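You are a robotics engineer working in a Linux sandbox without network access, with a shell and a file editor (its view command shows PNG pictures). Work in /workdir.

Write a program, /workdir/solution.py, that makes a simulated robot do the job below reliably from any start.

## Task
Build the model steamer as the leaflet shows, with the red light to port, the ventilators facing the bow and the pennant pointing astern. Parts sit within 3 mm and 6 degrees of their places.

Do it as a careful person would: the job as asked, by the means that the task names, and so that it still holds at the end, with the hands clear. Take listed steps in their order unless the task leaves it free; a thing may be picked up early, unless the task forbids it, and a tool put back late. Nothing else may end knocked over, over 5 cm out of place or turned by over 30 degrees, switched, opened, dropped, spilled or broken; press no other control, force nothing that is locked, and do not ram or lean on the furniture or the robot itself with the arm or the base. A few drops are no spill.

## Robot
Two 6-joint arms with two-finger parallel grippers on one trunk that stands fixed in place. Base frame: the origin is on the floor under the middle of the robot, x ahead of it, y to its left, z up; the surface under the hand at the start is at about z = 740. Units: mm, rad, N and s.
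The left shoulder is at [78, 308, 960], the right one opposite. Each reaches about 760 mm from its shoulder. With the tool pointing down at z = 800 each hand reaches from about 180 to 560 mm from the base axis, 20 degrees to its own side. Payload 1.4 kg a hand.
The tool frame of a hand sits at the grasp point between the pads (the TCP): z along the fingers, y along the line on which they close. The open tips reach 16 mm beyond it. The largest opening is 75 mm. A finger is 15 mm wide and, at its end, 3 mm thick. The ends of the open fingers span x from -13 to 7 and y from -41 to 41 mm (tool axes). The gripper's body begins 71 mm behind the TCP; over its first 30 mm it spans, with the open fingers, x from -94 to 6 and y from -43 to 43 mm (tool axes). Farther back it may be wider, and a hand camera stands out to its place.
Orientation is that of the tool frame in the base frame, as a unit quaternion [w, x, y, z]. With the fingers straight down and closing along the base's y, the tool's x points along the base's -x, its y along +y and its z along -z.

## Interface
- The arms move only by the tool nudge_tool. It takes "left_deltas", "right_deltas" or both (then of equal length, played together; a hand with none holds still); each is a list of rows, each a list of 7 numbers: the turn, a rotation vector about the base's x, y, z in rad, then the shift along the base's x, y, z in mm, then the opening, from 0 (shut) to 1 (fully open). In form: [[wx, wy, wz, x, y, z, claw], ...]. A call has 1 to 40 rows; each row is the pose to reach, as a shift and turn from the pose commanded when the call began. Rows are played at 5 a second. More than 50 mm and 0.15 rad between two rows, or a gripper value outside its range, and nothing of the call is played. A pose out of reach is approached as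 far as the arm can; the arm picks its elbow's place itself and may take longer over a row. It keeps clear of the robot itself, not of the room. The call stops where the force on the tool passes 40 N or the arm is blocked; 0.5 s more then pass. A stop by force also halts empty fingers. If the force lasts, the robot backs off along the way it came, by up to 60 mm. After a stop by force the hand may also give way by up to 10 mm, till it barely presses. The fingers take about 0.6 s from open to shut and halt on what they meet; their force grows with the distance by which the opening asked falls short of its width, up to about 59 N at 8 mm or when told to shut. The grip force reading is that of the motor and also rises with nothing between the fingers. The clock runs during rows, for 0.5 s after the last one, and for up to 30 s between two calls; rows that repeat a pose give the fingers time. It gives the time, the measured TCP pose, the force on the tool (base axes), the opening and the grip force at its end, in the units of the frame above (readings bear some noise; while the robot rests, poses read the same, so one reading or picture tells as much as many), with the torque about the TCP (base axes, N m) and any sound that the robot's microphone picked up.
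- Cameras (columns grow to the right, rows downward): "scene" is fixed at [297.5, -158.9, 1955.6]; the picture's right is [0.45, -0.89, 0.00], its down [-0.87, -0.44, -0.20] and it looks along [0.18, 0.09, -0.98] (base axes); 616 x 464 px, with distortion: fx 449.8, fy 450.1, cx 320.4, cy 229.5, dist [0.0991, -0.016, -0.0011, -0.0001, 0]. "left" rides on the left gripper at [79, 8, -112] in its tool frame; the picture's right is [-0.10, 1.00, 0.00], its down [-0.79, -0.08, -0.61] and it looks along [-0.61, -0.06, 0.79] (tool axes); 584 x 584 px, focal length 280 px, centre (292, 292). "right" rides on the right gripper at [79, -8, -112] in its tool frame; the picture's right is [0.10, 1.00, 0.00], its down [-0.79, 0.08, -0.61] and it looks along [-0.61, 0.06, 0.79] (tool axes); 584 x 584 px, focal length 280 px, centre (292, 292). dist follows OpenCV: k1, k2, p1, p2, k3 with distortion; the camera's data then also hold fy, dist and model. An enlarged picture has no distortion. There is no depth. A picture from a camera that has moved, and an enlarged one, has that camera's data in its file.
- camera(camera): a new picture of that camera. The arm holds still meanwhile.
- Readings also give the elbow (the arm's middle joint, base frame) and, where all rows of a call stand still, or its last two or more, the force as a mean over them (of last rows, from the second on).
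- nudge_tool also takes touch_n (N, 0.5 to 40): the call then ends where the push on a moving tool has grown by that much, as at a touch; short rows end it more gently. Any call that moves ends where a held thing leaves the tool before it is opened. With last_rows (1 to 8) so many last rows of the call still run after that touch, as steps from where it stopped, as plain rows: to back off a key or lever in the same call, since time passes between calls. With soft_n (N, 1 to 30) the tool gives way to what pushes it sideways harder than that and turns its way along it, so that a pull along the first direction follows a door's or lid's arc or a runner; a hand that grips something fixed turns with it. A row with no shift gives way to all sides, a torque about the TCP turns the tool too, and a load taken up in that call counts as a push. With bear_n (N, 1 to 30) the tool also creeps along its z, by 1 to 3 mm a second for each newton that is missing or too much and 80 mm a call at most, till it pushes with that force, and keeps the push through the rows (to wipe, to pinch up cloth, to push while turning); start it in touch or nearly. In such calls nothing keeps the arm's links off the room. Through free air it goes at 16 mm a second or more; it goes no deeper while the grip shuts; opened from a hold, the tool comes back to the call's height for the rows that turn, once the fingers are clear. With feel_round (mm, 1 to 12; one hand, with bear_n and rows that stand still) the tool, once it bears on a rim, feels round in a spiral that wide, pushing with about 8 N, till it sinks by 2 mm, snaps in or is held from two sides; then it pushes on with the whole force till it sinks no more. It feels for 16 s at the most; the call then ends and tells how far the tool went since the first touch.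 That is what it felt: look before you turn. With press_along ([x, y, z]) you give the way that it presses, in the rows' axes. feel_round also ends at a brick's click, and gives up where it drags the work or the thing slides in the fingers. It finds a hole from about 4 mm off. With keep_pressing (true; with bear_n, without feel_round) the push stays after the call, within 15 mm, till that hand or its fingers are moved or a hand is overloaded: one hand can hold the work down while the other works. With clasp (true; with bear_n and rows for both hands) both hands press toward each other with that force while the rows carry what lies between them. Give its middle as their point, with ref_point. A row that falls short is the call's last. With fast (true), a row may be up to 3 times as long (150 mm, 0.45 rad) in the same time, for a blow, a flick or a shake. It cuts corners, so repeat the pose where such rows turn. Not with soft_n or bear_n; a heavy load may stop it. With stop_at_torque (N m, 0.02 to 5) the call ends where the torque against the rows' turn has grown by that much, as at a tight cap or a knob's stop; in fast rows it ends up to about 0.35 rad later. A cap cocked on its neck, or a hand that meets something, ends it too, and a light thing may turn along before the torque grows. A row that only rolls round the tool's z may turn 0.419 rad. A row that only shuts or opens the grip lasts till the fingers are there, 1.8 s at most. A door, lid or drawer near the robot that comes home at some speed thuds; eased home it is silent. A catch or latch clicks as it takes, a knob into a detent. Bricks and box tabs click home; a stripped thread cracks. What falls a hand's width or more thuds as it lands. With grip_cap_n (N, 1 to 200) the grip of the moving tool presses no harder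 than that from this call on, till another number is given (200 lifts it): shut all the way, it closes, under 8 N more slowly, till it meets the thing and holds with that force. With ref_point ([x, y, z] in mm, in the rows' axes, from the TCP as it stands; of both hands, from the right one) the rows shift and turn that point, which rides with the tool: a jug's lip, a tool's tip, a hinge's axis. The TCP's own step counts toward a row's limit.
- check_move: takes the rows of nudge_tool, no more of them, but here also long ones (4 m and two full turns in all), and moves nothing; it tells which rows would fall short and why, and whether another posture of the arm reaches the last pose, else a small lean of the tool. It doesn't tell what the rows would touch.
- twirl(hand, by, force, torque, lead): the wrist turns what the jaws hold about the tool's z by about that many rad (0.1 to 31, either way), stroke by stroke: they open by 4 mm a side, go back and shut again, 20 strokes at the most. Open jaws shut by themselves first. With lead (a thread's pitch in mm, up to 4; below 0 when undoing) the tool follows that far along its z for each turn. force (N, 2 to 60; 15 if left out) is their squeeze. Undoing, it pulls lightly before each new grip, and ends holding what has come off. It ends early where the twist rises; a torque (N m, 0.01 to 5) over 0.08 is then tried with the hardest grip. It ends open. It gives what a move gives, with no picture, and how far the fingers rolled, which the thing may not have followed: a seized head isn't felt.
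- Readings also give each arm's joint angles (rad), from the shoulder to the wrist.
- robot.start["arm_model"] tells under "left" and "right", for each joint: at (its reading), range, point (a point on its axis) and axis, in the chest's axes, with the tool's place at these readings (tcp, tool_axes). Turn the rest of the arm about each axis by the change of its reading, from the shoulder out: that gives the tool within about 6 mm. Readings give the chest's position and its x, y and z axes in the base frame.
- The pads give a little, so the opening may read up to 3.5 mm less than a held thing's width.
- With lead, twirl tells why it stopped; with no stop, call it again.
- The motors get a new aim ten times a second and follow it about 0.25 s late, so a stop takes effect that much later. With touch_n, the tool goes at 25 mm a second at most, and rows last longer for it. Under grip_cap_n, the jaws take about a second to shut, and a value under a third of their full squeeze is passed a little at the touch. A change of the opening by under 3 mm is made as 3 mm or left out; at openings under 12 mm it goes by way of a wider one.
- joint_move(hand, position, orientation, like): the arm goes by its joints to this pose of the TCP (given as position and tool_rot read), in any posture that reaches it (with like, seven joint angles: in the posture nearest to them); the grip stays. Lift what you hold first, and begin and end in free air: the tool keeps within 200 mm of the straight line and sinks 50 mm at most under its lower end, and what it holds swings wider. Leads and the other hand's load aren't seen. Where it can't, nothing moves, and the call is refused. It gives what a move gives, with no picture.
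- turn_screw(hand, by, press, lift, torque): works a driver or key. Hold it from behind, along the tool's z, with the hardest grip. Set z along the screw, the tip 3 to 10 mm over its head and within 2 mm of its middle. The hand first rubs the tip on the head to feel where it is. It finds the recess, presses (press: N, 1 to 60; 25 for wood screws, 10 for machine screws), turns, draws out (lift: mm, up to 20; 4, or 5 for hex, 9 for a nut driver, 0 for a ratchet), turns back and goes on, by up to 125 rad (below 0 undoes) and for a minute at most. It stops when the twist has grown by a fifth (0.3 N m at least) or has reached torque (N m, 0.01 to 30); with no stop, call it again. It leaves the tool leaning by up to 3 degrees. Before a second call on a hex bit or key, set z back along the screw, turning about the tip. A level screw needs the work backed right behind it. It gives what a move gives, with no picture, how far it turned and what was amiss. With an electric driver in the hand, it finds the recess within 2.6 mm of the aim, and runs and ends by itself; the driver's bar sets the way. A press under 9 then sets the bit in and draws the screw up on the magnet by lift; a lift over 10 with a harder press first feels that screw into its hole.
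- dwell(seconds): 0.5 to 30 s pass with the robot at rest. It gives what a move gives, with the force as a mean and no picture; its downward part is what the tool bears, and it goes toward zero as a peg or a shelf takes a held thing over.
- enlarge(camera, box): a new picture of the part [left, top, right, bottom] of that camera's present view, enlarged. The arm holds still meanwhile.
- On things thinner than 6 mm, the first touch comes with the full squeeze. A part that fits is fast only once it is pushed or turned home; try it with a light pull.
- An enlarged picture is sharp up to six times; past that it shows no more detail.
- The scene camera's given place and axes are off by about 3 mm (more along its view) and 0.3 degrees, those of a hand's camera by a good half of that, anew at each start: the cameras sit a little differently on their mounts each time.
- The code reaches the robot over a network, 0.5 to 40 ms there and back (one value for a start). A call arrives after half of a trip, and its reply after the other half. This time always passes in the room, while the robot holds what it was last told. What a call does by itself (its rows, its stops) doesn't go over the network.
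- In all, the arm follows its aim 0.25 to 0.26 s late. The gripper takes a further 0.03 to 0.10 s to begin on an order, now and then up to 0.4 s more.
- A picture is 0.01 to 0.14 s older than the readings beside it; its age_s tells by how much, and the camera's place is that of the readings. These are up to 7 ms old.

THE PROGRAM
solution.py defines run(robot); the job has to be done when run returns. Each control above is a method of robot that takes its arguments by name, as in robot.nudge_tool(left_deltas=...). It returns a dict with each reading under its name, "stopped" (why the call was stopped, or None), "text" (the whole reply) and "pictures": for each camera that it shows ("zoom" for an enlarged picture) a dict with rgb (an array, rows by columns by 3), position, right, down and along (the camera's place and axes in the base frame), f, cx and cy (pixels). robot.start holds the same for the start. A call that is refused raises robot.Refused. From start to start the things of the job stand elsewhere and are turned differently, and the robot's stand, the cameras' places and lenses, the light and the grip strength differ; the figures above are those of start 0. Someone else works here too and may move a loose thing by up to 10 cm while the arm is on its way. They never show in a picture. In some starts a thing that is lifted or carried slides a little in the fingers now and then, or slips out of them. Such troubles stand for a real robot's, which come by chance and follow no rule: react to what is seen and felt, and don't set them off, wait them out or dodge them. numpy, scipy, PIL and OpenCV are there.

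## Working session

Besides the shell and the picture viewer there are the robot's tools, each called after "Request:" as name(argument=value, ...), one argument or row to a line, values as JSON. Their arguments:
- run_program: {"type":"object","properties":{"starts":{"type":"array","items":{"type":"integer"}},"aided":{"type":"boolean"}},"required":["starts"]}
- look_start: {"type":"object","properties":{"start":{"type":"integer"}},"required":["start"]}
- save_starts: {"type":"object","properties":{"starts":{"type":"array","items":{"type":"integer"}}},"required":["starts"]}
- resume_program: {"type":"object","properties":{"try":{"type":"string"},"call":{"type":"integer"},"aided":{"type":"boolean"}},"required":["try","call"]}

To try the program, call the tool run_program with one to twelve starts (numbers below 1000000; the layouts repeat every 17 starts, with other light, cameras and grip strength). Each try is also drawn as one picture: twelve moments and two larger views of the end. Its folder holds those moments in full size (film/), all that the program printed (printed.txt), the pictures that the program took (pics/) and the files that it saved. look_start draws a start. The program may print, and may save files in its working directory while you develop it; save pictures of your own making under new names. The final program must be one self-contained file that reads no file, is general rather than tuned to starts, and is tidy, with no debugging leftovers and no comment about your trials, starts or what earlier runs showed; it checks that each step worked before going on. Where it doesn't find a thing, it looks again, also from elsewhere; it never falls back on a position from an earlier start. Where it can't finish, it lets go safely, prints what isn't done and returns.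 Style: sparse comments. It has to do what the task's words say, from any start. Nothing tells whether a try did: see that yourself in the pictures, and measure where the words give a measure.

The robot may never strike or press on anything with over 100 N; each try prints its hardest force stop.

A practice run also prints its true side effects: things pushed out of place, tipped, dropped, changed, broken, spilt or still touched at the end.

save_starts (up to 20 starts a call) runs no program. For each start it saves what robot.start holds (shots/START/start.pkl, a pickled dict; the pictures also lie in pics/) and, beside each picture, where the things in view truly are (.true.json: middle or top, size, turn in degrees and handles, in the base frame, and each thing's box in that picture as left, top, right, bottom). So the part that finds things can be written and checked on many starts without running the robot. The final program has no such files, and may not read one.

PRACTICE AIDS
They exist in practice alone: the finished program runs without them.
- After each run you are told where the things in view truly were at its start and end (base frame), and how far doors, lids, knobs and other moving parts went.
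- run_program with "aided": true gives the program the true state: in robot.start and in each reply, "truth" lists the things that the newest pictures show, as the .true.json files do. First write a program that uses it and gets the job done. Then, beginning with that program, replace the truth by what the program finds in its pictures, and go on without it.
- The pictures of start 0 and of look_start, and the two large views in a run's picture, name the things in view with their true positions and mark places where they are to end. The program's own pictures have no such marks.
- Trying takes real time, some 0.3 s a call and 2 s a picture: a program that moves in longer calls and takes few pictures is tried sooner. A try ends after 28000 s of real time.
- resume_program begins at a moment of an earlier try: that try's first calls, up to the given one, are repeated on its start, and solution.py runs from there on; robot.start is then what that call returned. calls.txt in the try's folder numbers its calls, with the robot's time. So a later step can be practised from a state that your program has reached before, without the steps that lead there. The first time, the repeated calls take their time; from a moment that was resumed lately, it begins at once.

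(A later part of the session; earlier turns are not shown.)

```bash
cd /workdir && cat src/d_see.py src/i_search.py
```

```text
# ---------------------------------------------------------------- fitting shapes to pictures


def camera_pose(data):
    u, _, v = np.linalg.svd(np.array([data['right'], data['down'], data['along']], float).T)
    return pose(data['position'], u @ v)


class Picture:
    """One picture; T is where its camera is believed to be."""

    def __init__(self, data):
        self.T = camera_pose(data)
        self.f, self.c = float(data['f']), np.array([data['cx'], data['cy']], float) - 0.5
        rgb = np.ascontiguousarray(data['rgb'][..., :3])
        if np.any(data.get('dist', 0)):
            K = np.array([[self.f, 0, self.c[0]], [0, data.get('fy', self.f), self.c[1]], [0, 0, 1]])
            plain = K.copy()
            plain[1, 1] = self.f
            rgb = cv2.undistort(rgb, K, np.array(data['dist'], float), None, plain)
        self.rgb = cv2.GaussianBlur(rgb.astype(np.uint8), (0, 0), 0.7)
        self.size = np.array(rgb.shape[1::-1])
        self.blurs, self.hand = {1: self.rgb}, []

    def blurred(self, stride):
        if stride not in self.blurs:
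            self.blurs[stride] = cv2.GaussianBlur(self.rgb, (0, 0), 0.7 * stride)
        return self.blurs[stride]

    def fingers(self):
        """The hand that rides with the camera, as bodies."""
        return [(shape, self.T @ T, margin) for shape, T, margin in self.hand]

    def project(self, P):
        Q = (np.asarray(P, float) - self.T[:3, 3]) @ self.T[:3, :3]
        depth = np.maximum(Q[..., 2:], 1e-3)
        return Q[..., :2] / depth * self.f + self.c, depth[..., 0]

    def inside(self, uv, border=3):
        return ((uv >= border) & (uv <= self.size - 1 - border)).all(-1)

    def rays(self, uv):
        uv = np.asarray(uv, float)
        return np.concatenate([(uv - self.c) / self.f, np.ones(uv.shape[:-1] + (1,))], -1) @ self.T[:3, :3].T

    def on_level(self, uv, z):
        d = self.rays(uv)
        return self.T[:3, 3] + d * (z - self.T[2, 3]) / np.minimum(d[..., 2:], -1e-6)

    def sample(self, uv, image=None):
        uv = np.asarray(uv, np.float32)
        flat = uv.reshape(len(uv), -1, 2)
        image = self.rgb if image is None else image
        out = cv2.remap(image, flat[..., 0], flat[..., 1], cv2.INTER_LINEAR, borderMode=cv2.BORDER_REPLICATE)
        return out.reshape(uv.shape[:-1] + image.shape[2:]).astype(np.float32)


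def unhidden(eye, P, bodies):
    """Bodies are (shape, pose, margin)."""
    seen = np.ones(len(P), bool)
    for shape, T, margin in bodies:
        i = np.flatnonzero(seen)
        if len(i):
            back = inv(T)
            seen[i] = ~shape.hides(apply(back, eye), apply(back, P[i]), margin)
    return seen


def outline(pic, shape, T, blockers=(), spacing=3.0, most=500):
    """The shape's edge samples that show in a picture: index, point, pixel, normal in the picture, depth."""
    eye = pic.T[:3, 3]
    sight = apply(inv(T), eye) - shape.edge
    reach = norm(sight, axis=1)
    a, b = (sight * shape.n1).sum(1) / reach, (sight * shape.n2).sum(1) / reach
    i = np.flatnonzero(((a > 0) != (b > 0)) | (shape.crease & (np.minimum(a, b) > 0.1)))
    P = apply(T, shape.edge[i])
    uv, depth = pic.project(P)
    run = pic.project(P + 0.1 * shape.along[i] @ T[:3, :3].T)[0] - uv
    scale = norm(run, axis=1) + 1e-9
    keep = pic.inside(uv) & (depth > 30)
    wanted = scale * 10 * shape.length[i] / spacing
    wanted *= min(1.0, most / max(np.minimum(wanted, 1)[keep].sum(), 1))
    keep = np.flatnonzero(keep & (i / len(shape.edge) < wanted))
    keep = keep[unhidden(eye, P[keep], [(shape, T, 0.0), *pic.fingers(), *blockers])]
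    normal = run[keep][:, ::-1] * (1, -1) / scale[keep, None]
    return i[keep], P[keep], uv[keep], normal, depth[keep]


def find_edges(pic, uv, normal, reach, stride):
    """How far along each normal the likeliest edge lies, and how clear it is (0 to 1)."""
    r = int(math.ceil(reach)) + 2
    steps = np.arange(-r, r + 1.0)
    normal, side = normal * stride, normal[:, ::-1] * (stride, -stride)
    grid = (uv[:, None, None] + steps[:, None, None] * normal[:, None, None]
            + np.array([-1.5, 0, 1.5])[:, None] * side[:, None, None])
    line = pic.sample(grid, pic.blurred(stride)).mean(2)
    level = (line[:, 2:] + line[:, :-2]).mean(2) / 2
    slope = norm(line[:, 2:] - line[:, :-2], axis=2) / np.sqrt(level + 30)
    left, mid, right = slope[:, :-2], slope[:, 1:-1], slope[:, 2:]
    clear = np.clip((mid - 0.35) / 1.3, 0, 1) * ((mid >= left) & (mid > right))
    k = (clear * mid ** 0.3 * np.exp(-0.5 * (steps[2:-2] / (0.6 * reach)) ** 2)).argmax(1)
    n = np.arange(len(uv))
    left, mid, right = left[n, k], mid[n, k], right[n, k]
    between = np.clip(0.5 * (left - right) / np.minimum(left - 2 * mid + right, -1e-6), -1, 1)
    return (steps[2:-2][k] + between) * stride, clear[n, k]


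def edge_gradient(pic, uv, normal, depth):
    """Pixels along the normal for each mm that a point moves."""
    g = np.c_[normal * pic.f, -(normal * (uv - pic.c)).sum(1)] / depth[:, None]
    return g @ pic.T[:3, :3].T


ONE_PART = dict(most=250, finest=0.6, trust=600.0)


class Fit:
    def __init__(self, move, info, support, count):
        self.move, self.info, self.support, self.count = move, info, support, count


def align(pics, bodies, pivot, prior, blockers=(), reach=3.0, start=None, most=400, finest=0.0, trust=3000.0):
    """The common motion about a pivot that lays the bodies' (shape, pose) edges on those of the pictures.

    Edges are sought within reach (mm) at first, then ever closer. Together they weigh no more than trust (1/mm^2).
    """
    x = np.zeros(6) if start is None else np.array(start, float)
    info, support, count = np.zeros((6, 6)), 0.0, 0
    scales = [pic.f / norm(pivot - pic.T[:3, 3]) for pic in pics]
    finest = max(finest, 2 / max(scales), 0.3)
    reach = max(reach, finest)
    for reach in [*np.geomspace(reach, finest, 1 + math.ceil(math.log(reach / finest, 1.6))), finest]:
        move = twist(x, pivot)
        moved = [(shape, move @ T, 0.0) for shape, T in bodies]
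        rows = []
        for pic, scale in zip(pics, scales):
            stride = 2 ** max(0, math.ceil(math.log2(reach * scale / 9)))
            pixels = max(2.0, reach * scale / stride)
            for k, (shape, T, _) in enumerate(moved):
                _, P, uv, normal, depth = outline(pic, shape, T, [*moved[:k], *moved[k + 1:], *blockers], most=most)
                if len(P):
                    off, clear = find_edges(pic, uv, normal, pixels, stride)
                    g = edge_gradient(pic, uv, normal, depth)
                    noise = np.hypot((0.15 + 0.12 * pixels) * stride, 0.06 * pic.f / depth)
                    rows.append(np.c_[np.cross(P - pivot - x[3:], g), g, off, clear, noise])
        if not rows:
            return Fit(move, info, 0.0, 0)
        rows = np.vstack(rows)
        J, off, clear, noise = rows[:, :6], rows[:, 6], rows[:, 7], rows[:, 8]
        step = np.zeros(6)
        for width in (4.0, 3.0, 2.0, 1.5, 1.5):
            w = 0.25 * clear / noise ** 2 / (1 + ((off - J @ step) / (width * noise)) ** 2) ** 2
            w *= min(1.0, trust / (w @ (J[:, 3:] ** 2).sum(1) + 1e-9))
            info = J.T @ (J * w[:, None])
            step = np.linalg.solve(info + prior, J.T @ (w * off) - prior @ x)
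        x = np.r_[rotvec(rotmat(step[:3]) @ rotmat(x[:3])), x[3:] + step[3:]]
        support = float((clear * np.exp(-0.5 * ((off - J @ step) / (1.5 * noise)) ** 2)).mean())
        count = len(off)
    return Fit(twist(x, pivot), info, support, count)


def spread(turn, shift, R=np.eye(3)):
    """The weight of a belief with these deviations (degrees, mm) along the axes R."""
    W = np.zeros((6, 6))
    W[:3, :3] = R @ np.diag(1 / (np.broadcast_to(turn, 3) * DEG) ** 2) @ R.T
    W[3:, 3:] = R @ np.diag(1 / np.broadcast_to(shift, 3).astype(float) ** 2) @ R.T
    return W


def edge_maps(pic, slack):
    """For eight directions of the normal: how much of such an edge lies within slack pixels."""
    gx, gy = (cv2.Sobel(pic.rgb, cv2.CV_32F, *d, scale=0.25) for d in ((1, 0), (0, 1)))
    xx, yy, xy = (gx * gx).sum(2), (gy * gy).sum(2), (gx * gy).sum(2)
    clear = np.clip((np.sqrt((xx + yy) / (pic.rgb.mean(2, np.float32) + 30)) - 0.5) / 1.8, 0, 1)
    angle = np.arctan2(2 * xy, xx - yy)
    disc = cv2.getStructuringElement(cv2.MORPH_ELLIPSE, (slack | 1, slack | 1))
    maps = []
    for k in range(8):
        m = clear * np.clip((np.cos(angle - k * math.pi / 4) - 0.55) / 0.35, 0, 1)
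        m = cv2.GaussianBlur(cv2.dilate(m, disc), (0, 0), 0.4 * slack)
        maps.append(m - 0.6 * cv2.blur(m, (10 * slack + 1,) * 2))
    return np.array(maps)


def direction_bins(normal):
    return np.round(np.arctan2(normal[:, 1], normal[:, 0]) / (math.pi / 8)).astype(int) % 8


def best_turns(pic, bodies, pivot, blockers, span, keep=4):
    """Turns of the bodies about a pivot, within span degrees, that match the picture best."""
    found = [outline(pic, s, T, [*[(*b, 0.0) for b in bodies if b[1] is not T], *blockers], 6.0, 200) for s, T in bodies]
    P, bins = np.vstack([f[1] for f in found]), direction_bins(np.vstack([f[3] for f in found]))
    if len(P) < 20:
        return [np.zeros(3)]
    steps = np.linspace(-span, span, 15) * DEG
    turns = np.array(list(itertools.product(steps, repeat=3)))
    maps = edge_maps(pic, 5)
    scores = []
    for some in np.array_split(turns, 15):
        uv = pic.project((P - pivot) @ Rotation.from_rotvec(some).as_matrix().transpose(0, 2, 1) + pivot)[0]
        u, v = np.clip(uv + 0.5, 0, pic.size - 1).astype(int).transpose(2, 0, 1)
        scores.append((maps[bins, v, u] * pic.inside(uv)).sum(1))
    best = []
    for i in np.argsort(-np.concatenate(scores))[:300]:
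        if len(best) < keep and all(norm(turns[i] - t) > 2.5 * DEG for t in best):
            best.append(turns[i])
    return best



# ---------------------------------------------------------------- searching for the parts


SHADES = [np.arange(-1.4, 1.9, 0.03), np.arange(-1.7, 0.9, 0.03), np.arange(2.3, 5.62, 0.08)]


def colour_odds():
    """For each colour, its odds against the bare table or mat at every shade: first off the table, then on it."""
    like = np.array([-0.5 * sum(((axis - m) / v).astype(np.float32) ** 2 for axis, m, v in zip(np.ix_(*SHADES), mean, vary)).ravel()
                     - math.log(np.prod(vary)) for mean, vary in COLOURS.values()])
    bare = np.maximum(like[[-4, -3, -1]].max(0), 0.5)
    return np.hstack([(np.clip(like - np.maximum(bare, like[-2] - glare), -3, 3) * 40).astype(np.int8) for glare in (20, 1)])


class View:
    """A picture, what hid the table in it, and the shade of each pixel."""

    HIDDEN, ELSEWHERE, ON_TABLE, ON_MAT = range(4)

    def __init__(self, site, pic):
        self.pic, self.odds = pic, site.odds
        self.scale = pic.f / norm(view_centre(site, pic) - pic.T[:3, 3])
        self.open = np.ones(pic.size[::-1], np.uint8)
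        self.paint(apply(site.ship, box(*TABLE, -10, -10)), self.ON_TABLE)
        self.paint(apply(site.ship, box(*MAT, 0, 0)), self.ON_MAT)
        self.cover([(site.belly, site.ship), (site.easel, site.ship), (site.ship_parts, site.ship)], self.ELSEWHERE)
        self.cover([body[:2] for body in pic.fingers()])
        logs = np.log(pic.rgb + np.float32(6))
        feature = np.dstack([logs[..., 0] - logs[..., 1], logs[..., 2] - logs[..., 1], logs.mean(2)])
        casts = np.vstack([np.zeros((300, 3)), *[feature[::6, ::6][self.open[::6, ::6] == where] - COLOURS[colour][0]
                                                 for where, colour in ((self.ON_TABLE, 'wood'), (self.ON_MAT, 'mat'))]])
        feature -= np.clip(np.median(casts[norm(casts[:, :2], axis=1) < 0.17], 0), -0.15, 0.15).astype(np.float32)
        bins = [np.round((feature[..., k] - axis[0]) / (axis[1] - axis[0])).astype(int) for k, axis in enumerate(SHADES)]
        self.shade = np.ravel_multi_index([self.open == self.ON_TABLE, *bins], (2, *map(len, SHADES)), 'clip').astype(np.int32)

    def paint(self, points, value):
        depth = (points - self.pic.T[:3, 3]) @ self.pic.T[:3, 2] - 20
        cut = [(points[i] * depth[j] - points[j] * depth[i]) / (depth[j] - depth[i])
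               for i in np.flatnonzero(depth <= 0) for j in np.flatnonzero(depth > 0)]
        points = np.array([*points[depth > 0], *cut])
        if len(points) > 2:
            corners = cv2.convexHull(np.round(self.pic.project(points)[0]).astype(np.int32))
            cv2.fillConvexPoly(self.open, corners, value)
            cv2.polylines(self.open, [corners], True, value, 3)

    def cover(self, bodies, value=HIDDEN):
        for shape, T in bodies:
            for points in shape.solids:
                self.paint(apply(T, points), value)

    def match(self, shape, Ts, chosen):
        """For each pose: the pixels that speak for it less those against, the open pixels, and all its pixels."""
        pic = self.pic
        R = Ts[:, :3, :3].transpose(0, 2, 1)
        P = shape.skin[chosen] @ R + Ts[:, None, :3, 3]
        uv, depth = pic.project(P)
        facing = ((pic.T[:3, 3] - P) * (shape.skin_normal[chosen] @ R)).sum(2)
        area = np.maximum(facing, 0) * pic.f ** 2 / np.maximum(depth, 30) ** 3
        u, v = np.clip(uv + 0.5, 0, pic.size - 1).astype(int).transpose(2, 0, 1)
        seen = area * pic.inside(uv, 0) * (self.open[v, u] != self.HIDDEN)
        return (seen * self.odds[shape.skin_colour[chosen], self.shade[v, u]]).sum(1) / 120, seen.sum(1), area.sum(1)

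    def seeds(self, kind):
        """Pixels around which the kind's colours gather, and how strongly."""
        shape = kind.shape
        shares = np.bincount(shape.skin_colour, 1.2 + shape.skin_normal[:, 2])
        shares = shares / shares.sum()
        blur = self.scale * np.sort(shape.high - shape.low)[1:].mean() / 3.5
        shrink = max(1, int(blur / 2.5))
        found = 0
        for colour in np.flatnonzero(shares > 0.04):
            dense = cv2.blur(np.maximum(self.odds[colour][self.shade], 0) * (self.open >= self.ON_TABLE) / np.float32(120), (shrink, shrink))
            near, far = (cv2.GaussianBlur(dense[::shrink, ::shrink], (0, 0), k * blur / shrink) for k in (1, 3))
            found = found + np.sqrt(shares[colour] * np.clip(near - 0.7 * far, 0, shares[colour]))
        peaks = np.argwhere((found >= cv2.dilate(found, np.ones((9, 9)))) & (found > 0.22))
        return [(found[v, u], np.array([u, v]) * shrink) for v, u in peaks]


def best_views(views, shape, T, count):
    """The views that show most of a body, each from another place."""
    seen = [view.match(shape, T[None], slice(0, 200))[1:] for view in views]
    chosen = []
    for i in np.argsort([-part[0] ** 2 / max(whole[0], 1e-6) for part, whole in seen]):
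        fresh = all(view.pic.f != views[i].pic.f or norm(view.pic.T - views[i].pic.T) > 5 for view in chosen)
        if fresh and len(chosen) < count and seen[i][0][0] > 0.4 * seen[i][1][0] > 0:
            chosen.append(views[i])
    return chosen


def laid(kind, Rs, places, ground):
    """Poses with these turns, the middle over these places, lowered onto the ground."""
    Ts = np.tile(np.eye(4), (len(Rs), 1, 1))
    Ts[:, :3, :3] = Rs
    Ts[:, :2, 3] = places - (Rs @ kind.shape.centre)[:, :2]
    P = kind.rim @ Rs.transpose(0, 2, 1) + Ts[:, None, :3, 3]
    Ts[:, 2, 3] = (ground.heights.ravel()[ground.cells(P)] - P[..., 2]).max(1)
    return Ts


def guesses(site, views, kind, place, ray, ground):
    """For each way of lying, the poses near a line of sight in which the kind's colours match the views best."""
    shape, yaws = kind.shape, [rz(a * DEG) for a in range(0, 360, 15)]
    groups = [[R @ rest[:3, :3] for R in yaws[:1 if kind.round and abs(rest[2, 2]) > 0.99 else None]] for rest in kind.rests]
    x, y, _ = apply(inv(site.ship), place)
    for distance, outward in ((x - MAT[0], 180), (MAT[1] - x, 0), (y - MAT[2], -90), (MAT[3] - y, 90)):
        if abs(distance) < shape.radius:
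            turn = site.ship[:3, :3] @ rz(outward * DEG)
            steepest = min(30 * DEG, 16 / shape.radius)
            groups += [[turn @ ry(k * steepest) @ turn.T @ R for R in groups[0]] for k in (0.5, 1)]
    views = best_views(views, shape, pose(place - shape.centre), 2)
    step, found = 0.22 * shape.radius, []
    grid = np.array(list(itertools.product((-2, -1, 0, 1, 2), repeat=2))) * step
    moves = np.array(list(itertools.product((-1, 0, 1), repeat=3)))
    for Rs in groups if views else []:
        height = apply(laid(kind, np.array(Rs[:1]), place[:2], ground)[0], shape.centre)[2]
        middle = place + ray * (height - place[2]) / ray[2]
        Rs, places = np.repeat(Rs, len(grid), 0), np.tile(middle[:2] + grid, (len(Rs), 1))
        for size, keep, samples in ((0.5, 6, 80), (0.3, 4, 250), (0.2, 3, 400), (0.1, 3, 400), (0, 2, 400)):
            Ts = laid(kind, Rs, places, ground)
            scores = sum(view.match(shape, Ts, slice(0, samples))[0] for view in views)
            best = []
            for i in np.argsort(-scores)[:150]:
                if len(best) < keep and not (best and kind.apart(Ts[i], Ts[best]).min() < 0.4 * shape.radius):
                    best.append(i)
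            spins = np.array([rz(m * size * 15 * DEG) for m in moves[:, 2]])
            Rs, places = (spins @ Rs[best, None]).reshape(-1, 3, 3), (places[best, None] + moves[:, :2] * size * step).reshape(-1, 2)
        found += [(scores[i] + 1e9 * (not found), Ts[i]) for i in best]
    return [T for score, T in sorted(found, key=lambda guess: -guess[0])[:7] if score > 0]


class Find:
    """A pose of a part, refined on the views, and how well they bear it out."""

    def __init__(self, site, views, name, T):
        shape = site.kinds[name].shape
        self.name, self.score, self.sure, self.T = name, -np.inf, False, T
        views, blockers = best_views(views, shape, T, 3), site.blockers(None)
        if not views:
            return
        middle = apply(T, shape.centre)
        self.T = align([view.pic for view in views], [(shape, T)], middle, spread((4, 4, 10), (4, 4, 1.5)), blockers,
                       np.clip(shape.radius / 5, 3.5, 9), most=150, finest=3 / views[0].scale).move @ T
        sums = []
        for view in views:
            fit = align([view.pic], [(shape, self.T)], middle, spread(0.3, 0.7), blockers, 0, most=150, finest=max(0.5, 2.5 / view.scale))
            eye, T = view.pic.T[:3, 3], fit.move @ self.T
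            own = np.flatnonzero(unhidden(eye, apply(T, shape.skin[:400]), [(shape, T, 0.0)]))
            shown = own[unhidden(eye, apply(T, shape.skin[own]), blockers)]
            areas = np.r_[view.match(shape, T[None], shown)[:2]], view.match(shape, T[None], own)[2]
            sums.append([*np.r_[areas] * shape.patch * max(1, len(shape.skin) / 400), fit.count * fit.support, fit.count])
        good, seen, whole, hits, count = np.array(sums).T
        self.colour, self.support = good.sum() / max(seen.sum(), 1), hits.sum() / max(count.sum(), 1)
        self.score = (good.sum() + 0.3 * seen.sum()) * self.support * (1 + 0.25 * self.T[2, 2])
        self.sure = self.colour > 0.1 and self.support > 0.45 and (seen / np.maximum(whole, 1)).max() > 0.55


def candidates(site, views, name, ground):
    kind = site.kinds[name]
    starts, tried = [], []
    if name in RACK_HOLES:
        starts += [site.ship @ pose(RACK_HOLES[name], rz(a * DEG)) for a in range(0, 360, 360 if kind.round else 45)]
    seeds = [(strength * view.scale ** 0.15, view, uv) for view in views for strength, uv in view.seeds(kind)]
    for _, view, uv in sorted(seeds, key=lambda seed: -seed[0]):
        ray = view.pic.rays(uv)
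        place = ground.hit(view.pic.T[:3, 3], ray, min(kind.shape.centre[2], 20))
        if len(tried) < 4 and all(norm(place - other) > 0.7 * kind.shape.radius + 5 for other in tried):
            tried.append(place)
            starts += guesses(site, views, kind, place, ray, ground)
    return [find for find in (Find(site, views, name, T) for T in starts) if find.sure]


def discover(site, views, names):
    """Finds parts of these names in the views, the most evident first; adds them to the site."""
    names = list(names)
    ground = site.room(surveyed=True)
    for view in views:
        view.cover([(p.shape, p.T) for p in site.lying()])
    for wanted in (BIG, set(names), set(names)):
        finds = [find for name in set(names) & set(wanted) for find in candidates(site, views, name, ground)]
        while finds:
            best = max(finds, key=lambda find: find.score)
            part = Part(best.name, site.kinds[best.name], best.T)
            part.find = best
            site.parts.append(part)
            names.remove(best.name)
            for view in views:
                view.cover([(part.shape, part.T)])
            finds = [find for find in finds if find is not best and find.name in names]
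            near = [norm(find.T[:3, 3] - part.T[:3, 3]) < 2 * part.shape.radius + 60 for find in finds]
            finds = [Find(site, views, find.name, find.T) if again else find for find, again in zip(finds, near)]
            finds = [find for find in finds if find.sure]
    return names
```

```bash
cd /workdir && cat src/b_shape.py src/c_kit.py
```

```text
# ---------------------------------------------------------------- shapes made of convex solids


def box(x0, x1, y0, y1, z0, z1):
    return np.array(list(itertools.product((x0, x1), (y0, y1), (z0, z1))), float)


def block(lx, ly, z0, z1, x=0.0, y=0.0):
    return box(x - lx / 2, x + lx / 2, y - ly / 2, y + ly / 2, z0, z1)


def lathe(profile, x=0.0, y=0.0, n=32):
    a = np.arange(n) * 2 * math.pi / n
    return np.array([(x + r * math.cos(t), y + r * math.sin(t), z) for r, z in profile for t in a])


def rod(r, z0, z1, x=0.0, y=0.0, n=32):
    return lathe([(r, z0), (r, z1)], x, y, n)


def mirrored(rows):
    return np.array([(x, s * y, z) for x, y, z in rows for s in (1, -1)], float)


# Usual log(red / green), log(blue / green) and log brightness of each colour, and how much they vary.
COLOURS = {
    'white': ((0.03, -0.09, 5.1), (0.07, 0.08, 0.45)), 'grey': ((-0.07, 0.01, 4.55), (0.06, 0.06, 0.35)),
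    'dark': ((0.02, -0.1, 3.7), (0.11, 0.15, 0.55)), 'blue': ((-0.45, 0.37, 4.2), (0.2, 0.13, 0.55)),
    'brass': ((0.13, -0.92, 3.9), (0.16, 0.27, 0.7)), 'brown': ((0.38, -0.33, 4.24), (0.08, 0.08, 0.3)),
    'green': ((-0.65, -0.68, 4.1), (0.35, 0.18, 0.5)), 'orange': ((0.55, -0.5, 4.6), (0.11, 0.14, 0.3)),
    'red': ((1.05, -0.36, 3.9), (0.33, 0.2, 0.5)), 'teak': ((0.42, -0.54, 3.8), (0.12, 0.14, 0.4)),
    'yellow': ((0.24, -0.66, 4.6), (0.08, 0.14, 0.45)), 'wood': ((0.15, -0.31, 4.95), (0.06, 0.08, 0.3)),
    'shade': ((0.2, -0.39, 4.55), (0.06, 0.07, 0.3)), 'glare': ((0.06, -0.19, 5.42), (0.05, 0.06, 0.13)),
    'mat': ((-0.26, -0.17, 4.0), (0.07, 0.06, 0.4)),
}


class Shape:
    """Convex solids (points, colour), with samples along their edges and on their faces."""

    def __init__(self, solids, step=1.0):
        self.solids = [np.asarray(points, float) for points, _ in solids]
        self.points = np.vstack(self.solids)
        self.low, self.high = self.points.min(0), self.points.max(0)
        self.centre = (self.low + self.high) / 2
        self.radius = norm(self.points - self.centre, axis=1).max()
        hulls = [ConvexHull(points) for points in self.solids]
        self.planes = [np.unique(h.equations.round(5), axis=0) for h in hulls]
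        self.boxes = np.array([(points.min(0), points.max(0)) for points in self.solids])
        rng = np.random.default_rng(0)
        edges, faces, first = [], [], 0
        for k, (hull, (points, colour)) in enumerate(zip(hulls, solids)):
            normals = hull.equations[:, :3]
            for i, corners in enumerate(hull.simplices):
                for c, j in enumerate(hull.neighbors[i]):
                    if j > i and normals[i] @ normals[j] < 0.99999:
                        a, b = np.delete(corners, c)
                        length = norm(points[a] - points[b])
                        n = max(1, round(length / step))
                        edges += [(first + a, first + b, (m + 0.5) / n, length / n, *normals[i], *normals[j])
                                  for m in range(n) if length > 0.3]
                tri = points[corners]
                area = norm(np.cross(tri[1] - tri[0], tri[2] - tri[0])) / 2
                n = int(area / (2 * step) ** 2 + rng.random())
                faces += [(*p, *normals[i], k) for p in rng.dirichlet((1, 1, 1), n) @ tri]
            first += len(points)
        edges, faces = rng.permutation(np.array(edges)), rng.permutation(np.array(faces))
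        self.ends, self.share, self.length = edges[:, :2].astype(int), edges[:, 2:3], edges[:, 3]
        self.n1, self.n2 = edges[:, 4:7], edges[:, 7:10]
        a, b = self.points[self.ends[:, 0]], self.points[self.ends[:, 1]]
        self.edge, self.along = a + (b - a) * self.share, (b - a) / norm(b - a, axis=1)[:, None]
        self.crease = (self.n1 * self.n2).sum(1) < math.cos(33 * DEG)
        faces = faces[self.distance(faces[:, :3] + 0.06 * faces[:, 3:6]) > 0.03]
        self.skin, self.skin_normal = faces[:, :3], faces[:, 3:6]
        self.skin_colour = np.array([list(COLOURS).index(solids[int(k)][1]) for k in faces[:, 6]])
        self.patch = (2 * step) ** 2

    def distance(self, P, reach=10.0):
        """About how far points lie outside the shape, up to reach."""
        out = np.full(len(P), float(reach))
        for planes, (low, high) in zip(self.planes, self.boxes):
            near = np.flatnonzero(((P > low - reach) & (P < high + reach)).all(1))
            if len(near):
                Q = P[near]
                boxed = norm(np.maximum(np.maximum(low - Q, Q - high), 0), axis=1)
                d = (Q @ planes[:, :3].T + planes[:, 3]).max(1)
                out[near] = np.minimum(out[near], np.where(d > 0, np.maximum(d, boxed), d))
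        return out

    def hides(self, eye, P, margin=0.0):
        """Which points the shape hides from the eye."""
        hidden = np.zeros(len(P), bool)
        rays = P - eye
        reach = norm(rays, axis=1)
        rays = rays / reach[:, None]
        middles = self.boxes.mean(1) - eye
        radii = norm(self.boxes[:, 1] - self.boxes[:, 0], axis=1) / 2 + margin
        ahead = rays @ middles.T
        close = ((middles ** 2).sum(1) - ahead ** 2 < radii ** 2) & (ahead - radii < reach[:, None])
        for k in np.flatnonzero(close.any(0)):
            i, planes = np.flatnonzero(close[:, k] & ~hidden), self.planes[k]
            slope = rays[i] @ planes[:, :3].T
            slope[np.abs(slope) < 1e-9] = 1e-9
            t = (margin - planes[:, :3] @ eye - planes[:, 3]) / slope
            enter = np.where(slope < 0, t, 0).max(1)
            leave = np.where(slope > 0, t, np.inf).min(1)
            hidden[i] = enter < np.minimum(leave - 0.05, reach[i] - 0.4)
        return hidden


# ---------------------------------------------------------------- the kit
# Ship axes: x to the bow, y to port, z up from the mat. A part's origin is the middle of its foot.

MAT_TOP, MAT_THICK, MAIN_DECK = 750.0, 10.0, 84.6
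MAT = (-378.9, 378.9, -264.0, 63.6)
TABLE = (-594.0, 594.0, -289.0, 494.0)
SHEER = [(-220, 0.01), (-218, 10.7), (-212, 20.7), (-200, 31.5), (-185, 39.6), (-160, 47.2), (-130, 50.1), (60, 50.1),
         (100, 48.0), (130, 42.6), (160, 33.1), (185, 21.8), (205, 10.2), (220.2, 0.01)]
RACK_HOLES = {'foremast': (230, -240, 0), 'mainmast': (280, -240, 0), 'flagstaff': (330, -240, 0)}
BIG = ('boat deck', 'saloon', *RACK_HOLES)


def peg(x, y, z, r, h, bevel=1.2):
    return lathe([(r, z), (r, z + h - bevel), (r - bevel, z + h)], x, y, 20), 'wood'


def hole(r, z, x=0.0, y=0.0):
    return rod(r, z - 0.1, z + 0.1, x, y, 24), 'dark'


def slipway():
    """What stands fast: the hull on its stand, the mat and the rack."""
    z = MAIN_DECK
    return [(mirrored([(x, y, h) for x, y in SHEER for h in (z, z - 6.4)]), 'wood'),
            hole(2.95, z, -208), hole(4.9, z, -148), hole(4.9, z, 145),
            (block(27, 38, z, z + 6.6, -118), 'brown'), (block(27, 38, z, z + 6.6, 108), 'brown'),
            peg(-35, 0, z, 2.6, 39.5), peg(25, 0, z, 2.6, 39.5), peg(178, 0, z, 2.8, 10.3),
            peg(-178, 12, z, 2.3, 8.3), peg(-178, -12, z, 2.3, 8.3),
            (block(317, 87.6, 0, 11.3), 'dark'), (box(*MAT, -1, 0), 'mat'), (box(210, 350, -255, -225, 0, 20), 'wood')]


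def trim():
    """The bits that stand fast and have neither the table's colour nor the mat's."""
    rim = [(mirrored([(x, y + 1, MAIN_DECK - h) for x, y in SHEER for h in (6, 7)]), 'dark')]
    return rim + slipway()[:-2] + slipway()[-1:]


def belly():
    rows = [(x * k, y * k * k, z) for x, y in SHEER for k, z in ((0.995, 76), (0.98, 52))]
    return [(mirrored(rows + [(-170, 10, 22), (185, 2, 22), (-120, 30, 24), (100, 30, 24)]), 'dark')]


def easel():
    return [(np.array([(x, y, z) for x in (105, 560) for y, z in ((140, -10), (295, 295), (340, -10))], float), 'white')]


def saloon():
    windows = [(block(9.7, 0.4, 12.2, 20.8, 20 * k, y), 'dark') for k in range(-3, 4) for y in (28, -28)]
    return [(block(150, 56, 0, 28), 'white'), hole(3.05, 28, 30), hole(3.05, 28, -30), *windows]


def boat_deck():
    pegs = ((-61, 38, 2.1, 7), (-33, 38, 2.1, 7), (22, 38, 3.1, 10), (72, 41, 2.6, 8), (63, 12, 2.6, 10))
    return [(block(170, 98, 0, 4.7), 'brown'), (box(-66, 36, -13, 13, 4.7, 19.7), 'white'), peg(14, 0, 19.7, 5, 16, 1.5),
            *[(block(11.7, 15.8, 19.6, 19.9, x), 'dark') for x in (-52, -34, -16)],
            *[peg(x, s * y, 4.7, r, h) for x, y, r, h in pegs for s in (1, -1)]]


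def wheelhouse():
    return [(block(29.8, 43.8, 0, 28), 'teak'), (block(29.8, 43.8, 28, 30), 'white'), peg(0, 0, 30, 2.9, 8),
            *[(block(0.4, 10, 14.7, 24, x, y), 'dark') for x in (14.9, -14.9) for y in (-13, 0, 13)],
            *[(block(18.2, 0.4, 14.7, 24, 0, y), 'dark') for y in (21.9, -21.9)]]


def cabin():
    ports = [(rod(2.8, y - 0.2, y + 0.2, 0, 11.6, 20)[:, [0, 2, 1]], 'dark') for y in (21.9, -21.9)]
    return [(block(27.9, 43.8, 0, 20.1), 'white'), (block(27.9, 43.8, 20.1, 22), 'grey'), *ports]


def hatch():
    return [(block(34, 45.9, 0, 15.7), 'grey'), *[(block(2.1, 45, 15.6, 16, x), 'dark') for x in (8, -8)]]


def funnel():
    bands = (0, 35.9, 41, 50.9, 56, 67.9)
    return [(rod(12.96, a, b), c) for a, b, c in zip(bands, bands[1:], ('dark', 'white', 'red', 'white', 'dark'))]


def binnacle():
    return [(lathe([(7.47, 0), (7.47, 13), (5.8, 18), (3.35, 20)]), 'brass')]


def capstan():
    return [(lathe([(9.05, 0), (9.05, 3.3), (6.15, 9.4)]), 'blue'), (rod(6.5, 3, 13.9), 'blue'), (rod(11, 13.9, 18.9), 'blue')]


def side_light(colour):
    return [(rod(6.5, 0, 3), 'brass'), (lathe([(6.5, 3), (6.5, 15), (3.05, 19)]), colour)]


def barrel():
    return [(rod(9, 0, 16), 'white'), (rod(3.6, -0.1, 16.1), 'dark')]


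def ventilator():
    ahead = pose((0, 0, 35), ry(math.pi / 2))
    cowl, mouth = lathe([(3, -7.1), (6.85, -3), (9, 3.9), (9.05, 8)], n=16), rod(7.75, 7.8, 8.35, n=16)
    return [(rod(6.25, 0, 32), 'yellow'), (apply(ahead, cowl), 'yellow'), (apply(ahead, mouth), 'red')]


def lifeboat():
    def ring(z, beam, length):
        lines = ((0, 10.1), (10, 9.45), (19, 7.8), (26, 5.4), (30.5, 3), (33, 0.3))
        return [(s * x * length / 33, y * beam, z) for x, y in lines for s in (1, -1)]
    ridge = [(s * x, 0.4, z) for x, z in ((10, 22.6), (30.5, 21)) for s in (1, -1)]
    return [(block(41.7, 12.8, 0, 9.9), 'teak'), (mirrored(ring(18.8, 1, 33) + ridge), 'orange'),
            (mirrored(ring(18.8, 1, 33) + ring(12.7, 0.92, 31.3) + ring(7.8, 0.57, 26.5)), 'white')]


def foremast():
    return [(lathe([(3.4, 0), (4.9, 1.5), (5.1, 105)]), 'yellow'), (rod(7.05, 105, 108), 'yellow'),
            (lathe([(3.6, 108), (3.6, 151.5), (2.1, 153)]), 'yellow')]


def mainmast():
    return [(lathe([(3.3, 0), (4.8, 1.5), (4.8, 99.7)]), 'teak'), (lathe([(4.8, 99.7), (2.9, 145)]), 'dark')]


def flagstaff():
    return [(lathe([(2.1, 0), (3.1, 1), (3.1, 80)]), 'white'),
            (mirrored([(3.1, 0.7, 58.4), (3.1, 0.7, 78), (36, 0.7, 68)]), 'red')]


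class Kind:
    """A sort of part: its shape, the turns that leave it the same, its ways of lying and where to pinch it."""

    def __init__(self, solids, order, step, pinch_at, pinch_turns=(0,), leans=(0,), pegs_apart=0.0, widest=68.0):
        self.shape, self.round, self.pegs_apart, self.widest = Shape(solids, step), order > 2, pegs_apart, widest
        self.same = np.array([pose(R=rz(2 * math.pi * k / order)) for k in range(order)])
        self.pinch_at, self.pinch_turns, self.leans = np.array(pinch_at, float), pinch_turns, leans
        volumes = [ConvexHull(points).volume for points in self.shape.solids]
        self.mass_centre = np.average(self.shape.boxes.mean(1), 0, volumes)
        self.rests = self.find_rests()
        surface = np.vstack([self.shape.points, self.shape.edge, self.shape.skin])
        self.rim = thinned(surface, self.shape.radius / 3.5)

    def apart(self, T, others):
        """About how far the part's ends would move from one pose to each of the others."""
        centre = self.shape.centre
        shift = norm(others[:, :3, :3] @ centre + others[:, :3, 3] - apply(T, centre), axis=1)
        turn = norm(others[:, :3, 2] - T[:3, 2], axis=1)
        if not self.round:
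            turn += norm(others[:, None, :3, 0] - self.same[:, :3, 0] @ T[:3, :3].T, axis=2).min(1)
        return shift + turn * self.shape.radius

    def tipping(self, rest):
        """How far the part can be tilted from a way of lying and still rock back."""
        points = (self.shape.points - self.mass_centre) @ rest[:3, :3].T
        foot = points[points[:, 2] < points[:, 2].min() + 0.1]
        return min(math.atan2((foot @ rz(k * math.pi / 8)[0]).max(), -foot[0, 2]) for k in range(16))

    def find_rests(self):
        """The poses in which it lies still on a level top, upright first."""
        points, rests, downs = self.shape.points - self.mass_centre, [np.eye(4)], [-UP]
        facets = ConvexHull(points).equations
        for *down, depth in facets[np.argsort(-facets[:, 3])]:
            R = Rotation.align_vectors([-UP], [down])[0].as_matrix()
            rocked = [rz(k * math.pi / 4) @ (0.16, 0, -1) @ R for k in range(8)]
            steady = min((points @ unit(d)).max() for d in rocked) > -depth - 0.03
            if steady and (self.same[:, :3, :3] @ down @ np.transpose(downs)).max() < 0.9:
                downs.append(down)
                rests.append(pose((*-(R @ self.mass_centre)[:2], -(self.shape.points @ R[2]).min()), R))
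        return rests


def make_kinds():
    def axis(*heights):
        return [(0, 0, z) for z in heights]

    def leans(most, step):
        return range(-most, most + 1, step)
    square, around = (0, 90), range(0, 360, 15)
    return {
        'saloon': Kind(saloon(), 2, 1.5, [(x, 0, z) for x in (-30, 0, 30) for z in (14, 18)], (0,), leans(30, 6), 60),
        'boat deck': Kind(boat_deck(), 1, 1.2, [(14, 0, 28), (14, 0, 31), (-50, 0, 14), (-15, 0, 14), (22, 0, 14)], around, leans(15, 15), 60, 28),
        'funnel': Kind(funnel(), 24, 0.8, axis(25, 36, 48, 58)),
        'wheelhouse': Kind(wheelhouse(), 2, 0.7, axis(15, 20, 24), square, leans(18, 6), 24),
        'lifeboat': Kind(lifeboat(), 2, 0.7, axis(13, 15, 17), square, leans(40, 8), 28),
        'ventilator': Kind(ventilator(), 1, 0.5, axis(14, 20, 34), around, leans(16, 16)),
        'binnacle': Kind(binnacle(), 24, 0.4, axis(7, 9.5, 12)),
        'green light': Kind(side_light('green'), 24, 0.4, axis(7, 9.5, 12), (0,), leans(16, 8)),
        'red light': Kind(side_light('red'), 48, 0.4, axis(7, 9.5, 12), (0,), leans(16, 8)),
        'capstan': Kind(capstan(), 24, 0.5, axis(12, 16)),
        'stern cabin': Kind(cabin(), 2, 0.7, axis(11, 14, 17), square, leans(18, 6), 24),
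        'hatch cover': Kind(hatch(), 2, 0.7, axis(8, 10, 12), square, leans(24, 6), 40),
        'flagstaff': Kind(flagstaff(), 1, 0.5, axis(36, 46, 72), around, widest=7),
        'mainmast': Kind(mainmast(), 24, 0.7, axis(42, 55, 70, 90)),
        'foremast': Kind(foremast(), 24, 0.7, axis(42, 55, 70, 90, 130)),
        'lamp': Kind(barrel(), 24, 0.4, axis(7, 9.5, 12)),
    }


# The leaflet's order: the part, what carries it, its place there, its turn, and how far it slides home.
LEAFLET = [
    ('saloon', None, (-5, 0, MAIN_DECK), 0, 39.5),
    ('boat deck', None, (-5, 0, MAIN_DECK + 28), 0, 11.5),
    ('wheelhouse', 'boat deck', (63, 0, 4.7), 0, 10),
    ('funnel', 'boat deck', (14, 0, 19.7), 0, 16),
    ('lifeboat', 'boat deck', (-47, 38, 4.7), 0, 7),
    ('lifeboat', 'boat deck', (-47, -38, 4.7), 0, 7),
    ('ventilator', 'boat deck', (22, 38, 4.7), 0, 10),
    ('ventilator', 'boat deck', (22, -38, 4.7), 0, 10),
    ('red light', 'boat deck', (72, 41, 4.7), 0, 8),
    ('green light', 'boat deck', (72, -41, 4.7), 0, 8),
    ('binnacle', 'wheelhouse', (0, 0, 30), 0, 8),
    ('capstan', None, (178, 0, MAIN_DECK), 0, 10.3),
    ('hatch cover', None, (-118, 0, MAIN_DECK), 0, 6.6),
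    ('hatch cover', None, (108, 0, MAIN_DECK), 0, 6.6),
    ('stern cabin', None, (-178, 0, MAIN_DECK), 0, 8.3),
    ('foremast', None, (145, 0, MAIN_DECK - 20), 0, 20),
    ('mainmast', None, (-148, 0, MAIN_DECK - 20), 0, 20),
    ('flagstaff', None, (-208, 0, MAIN_DECK - 16), 180, 16),
    ('lamp', 'foremast', (0, 0, 108), 0, 45),
]
```

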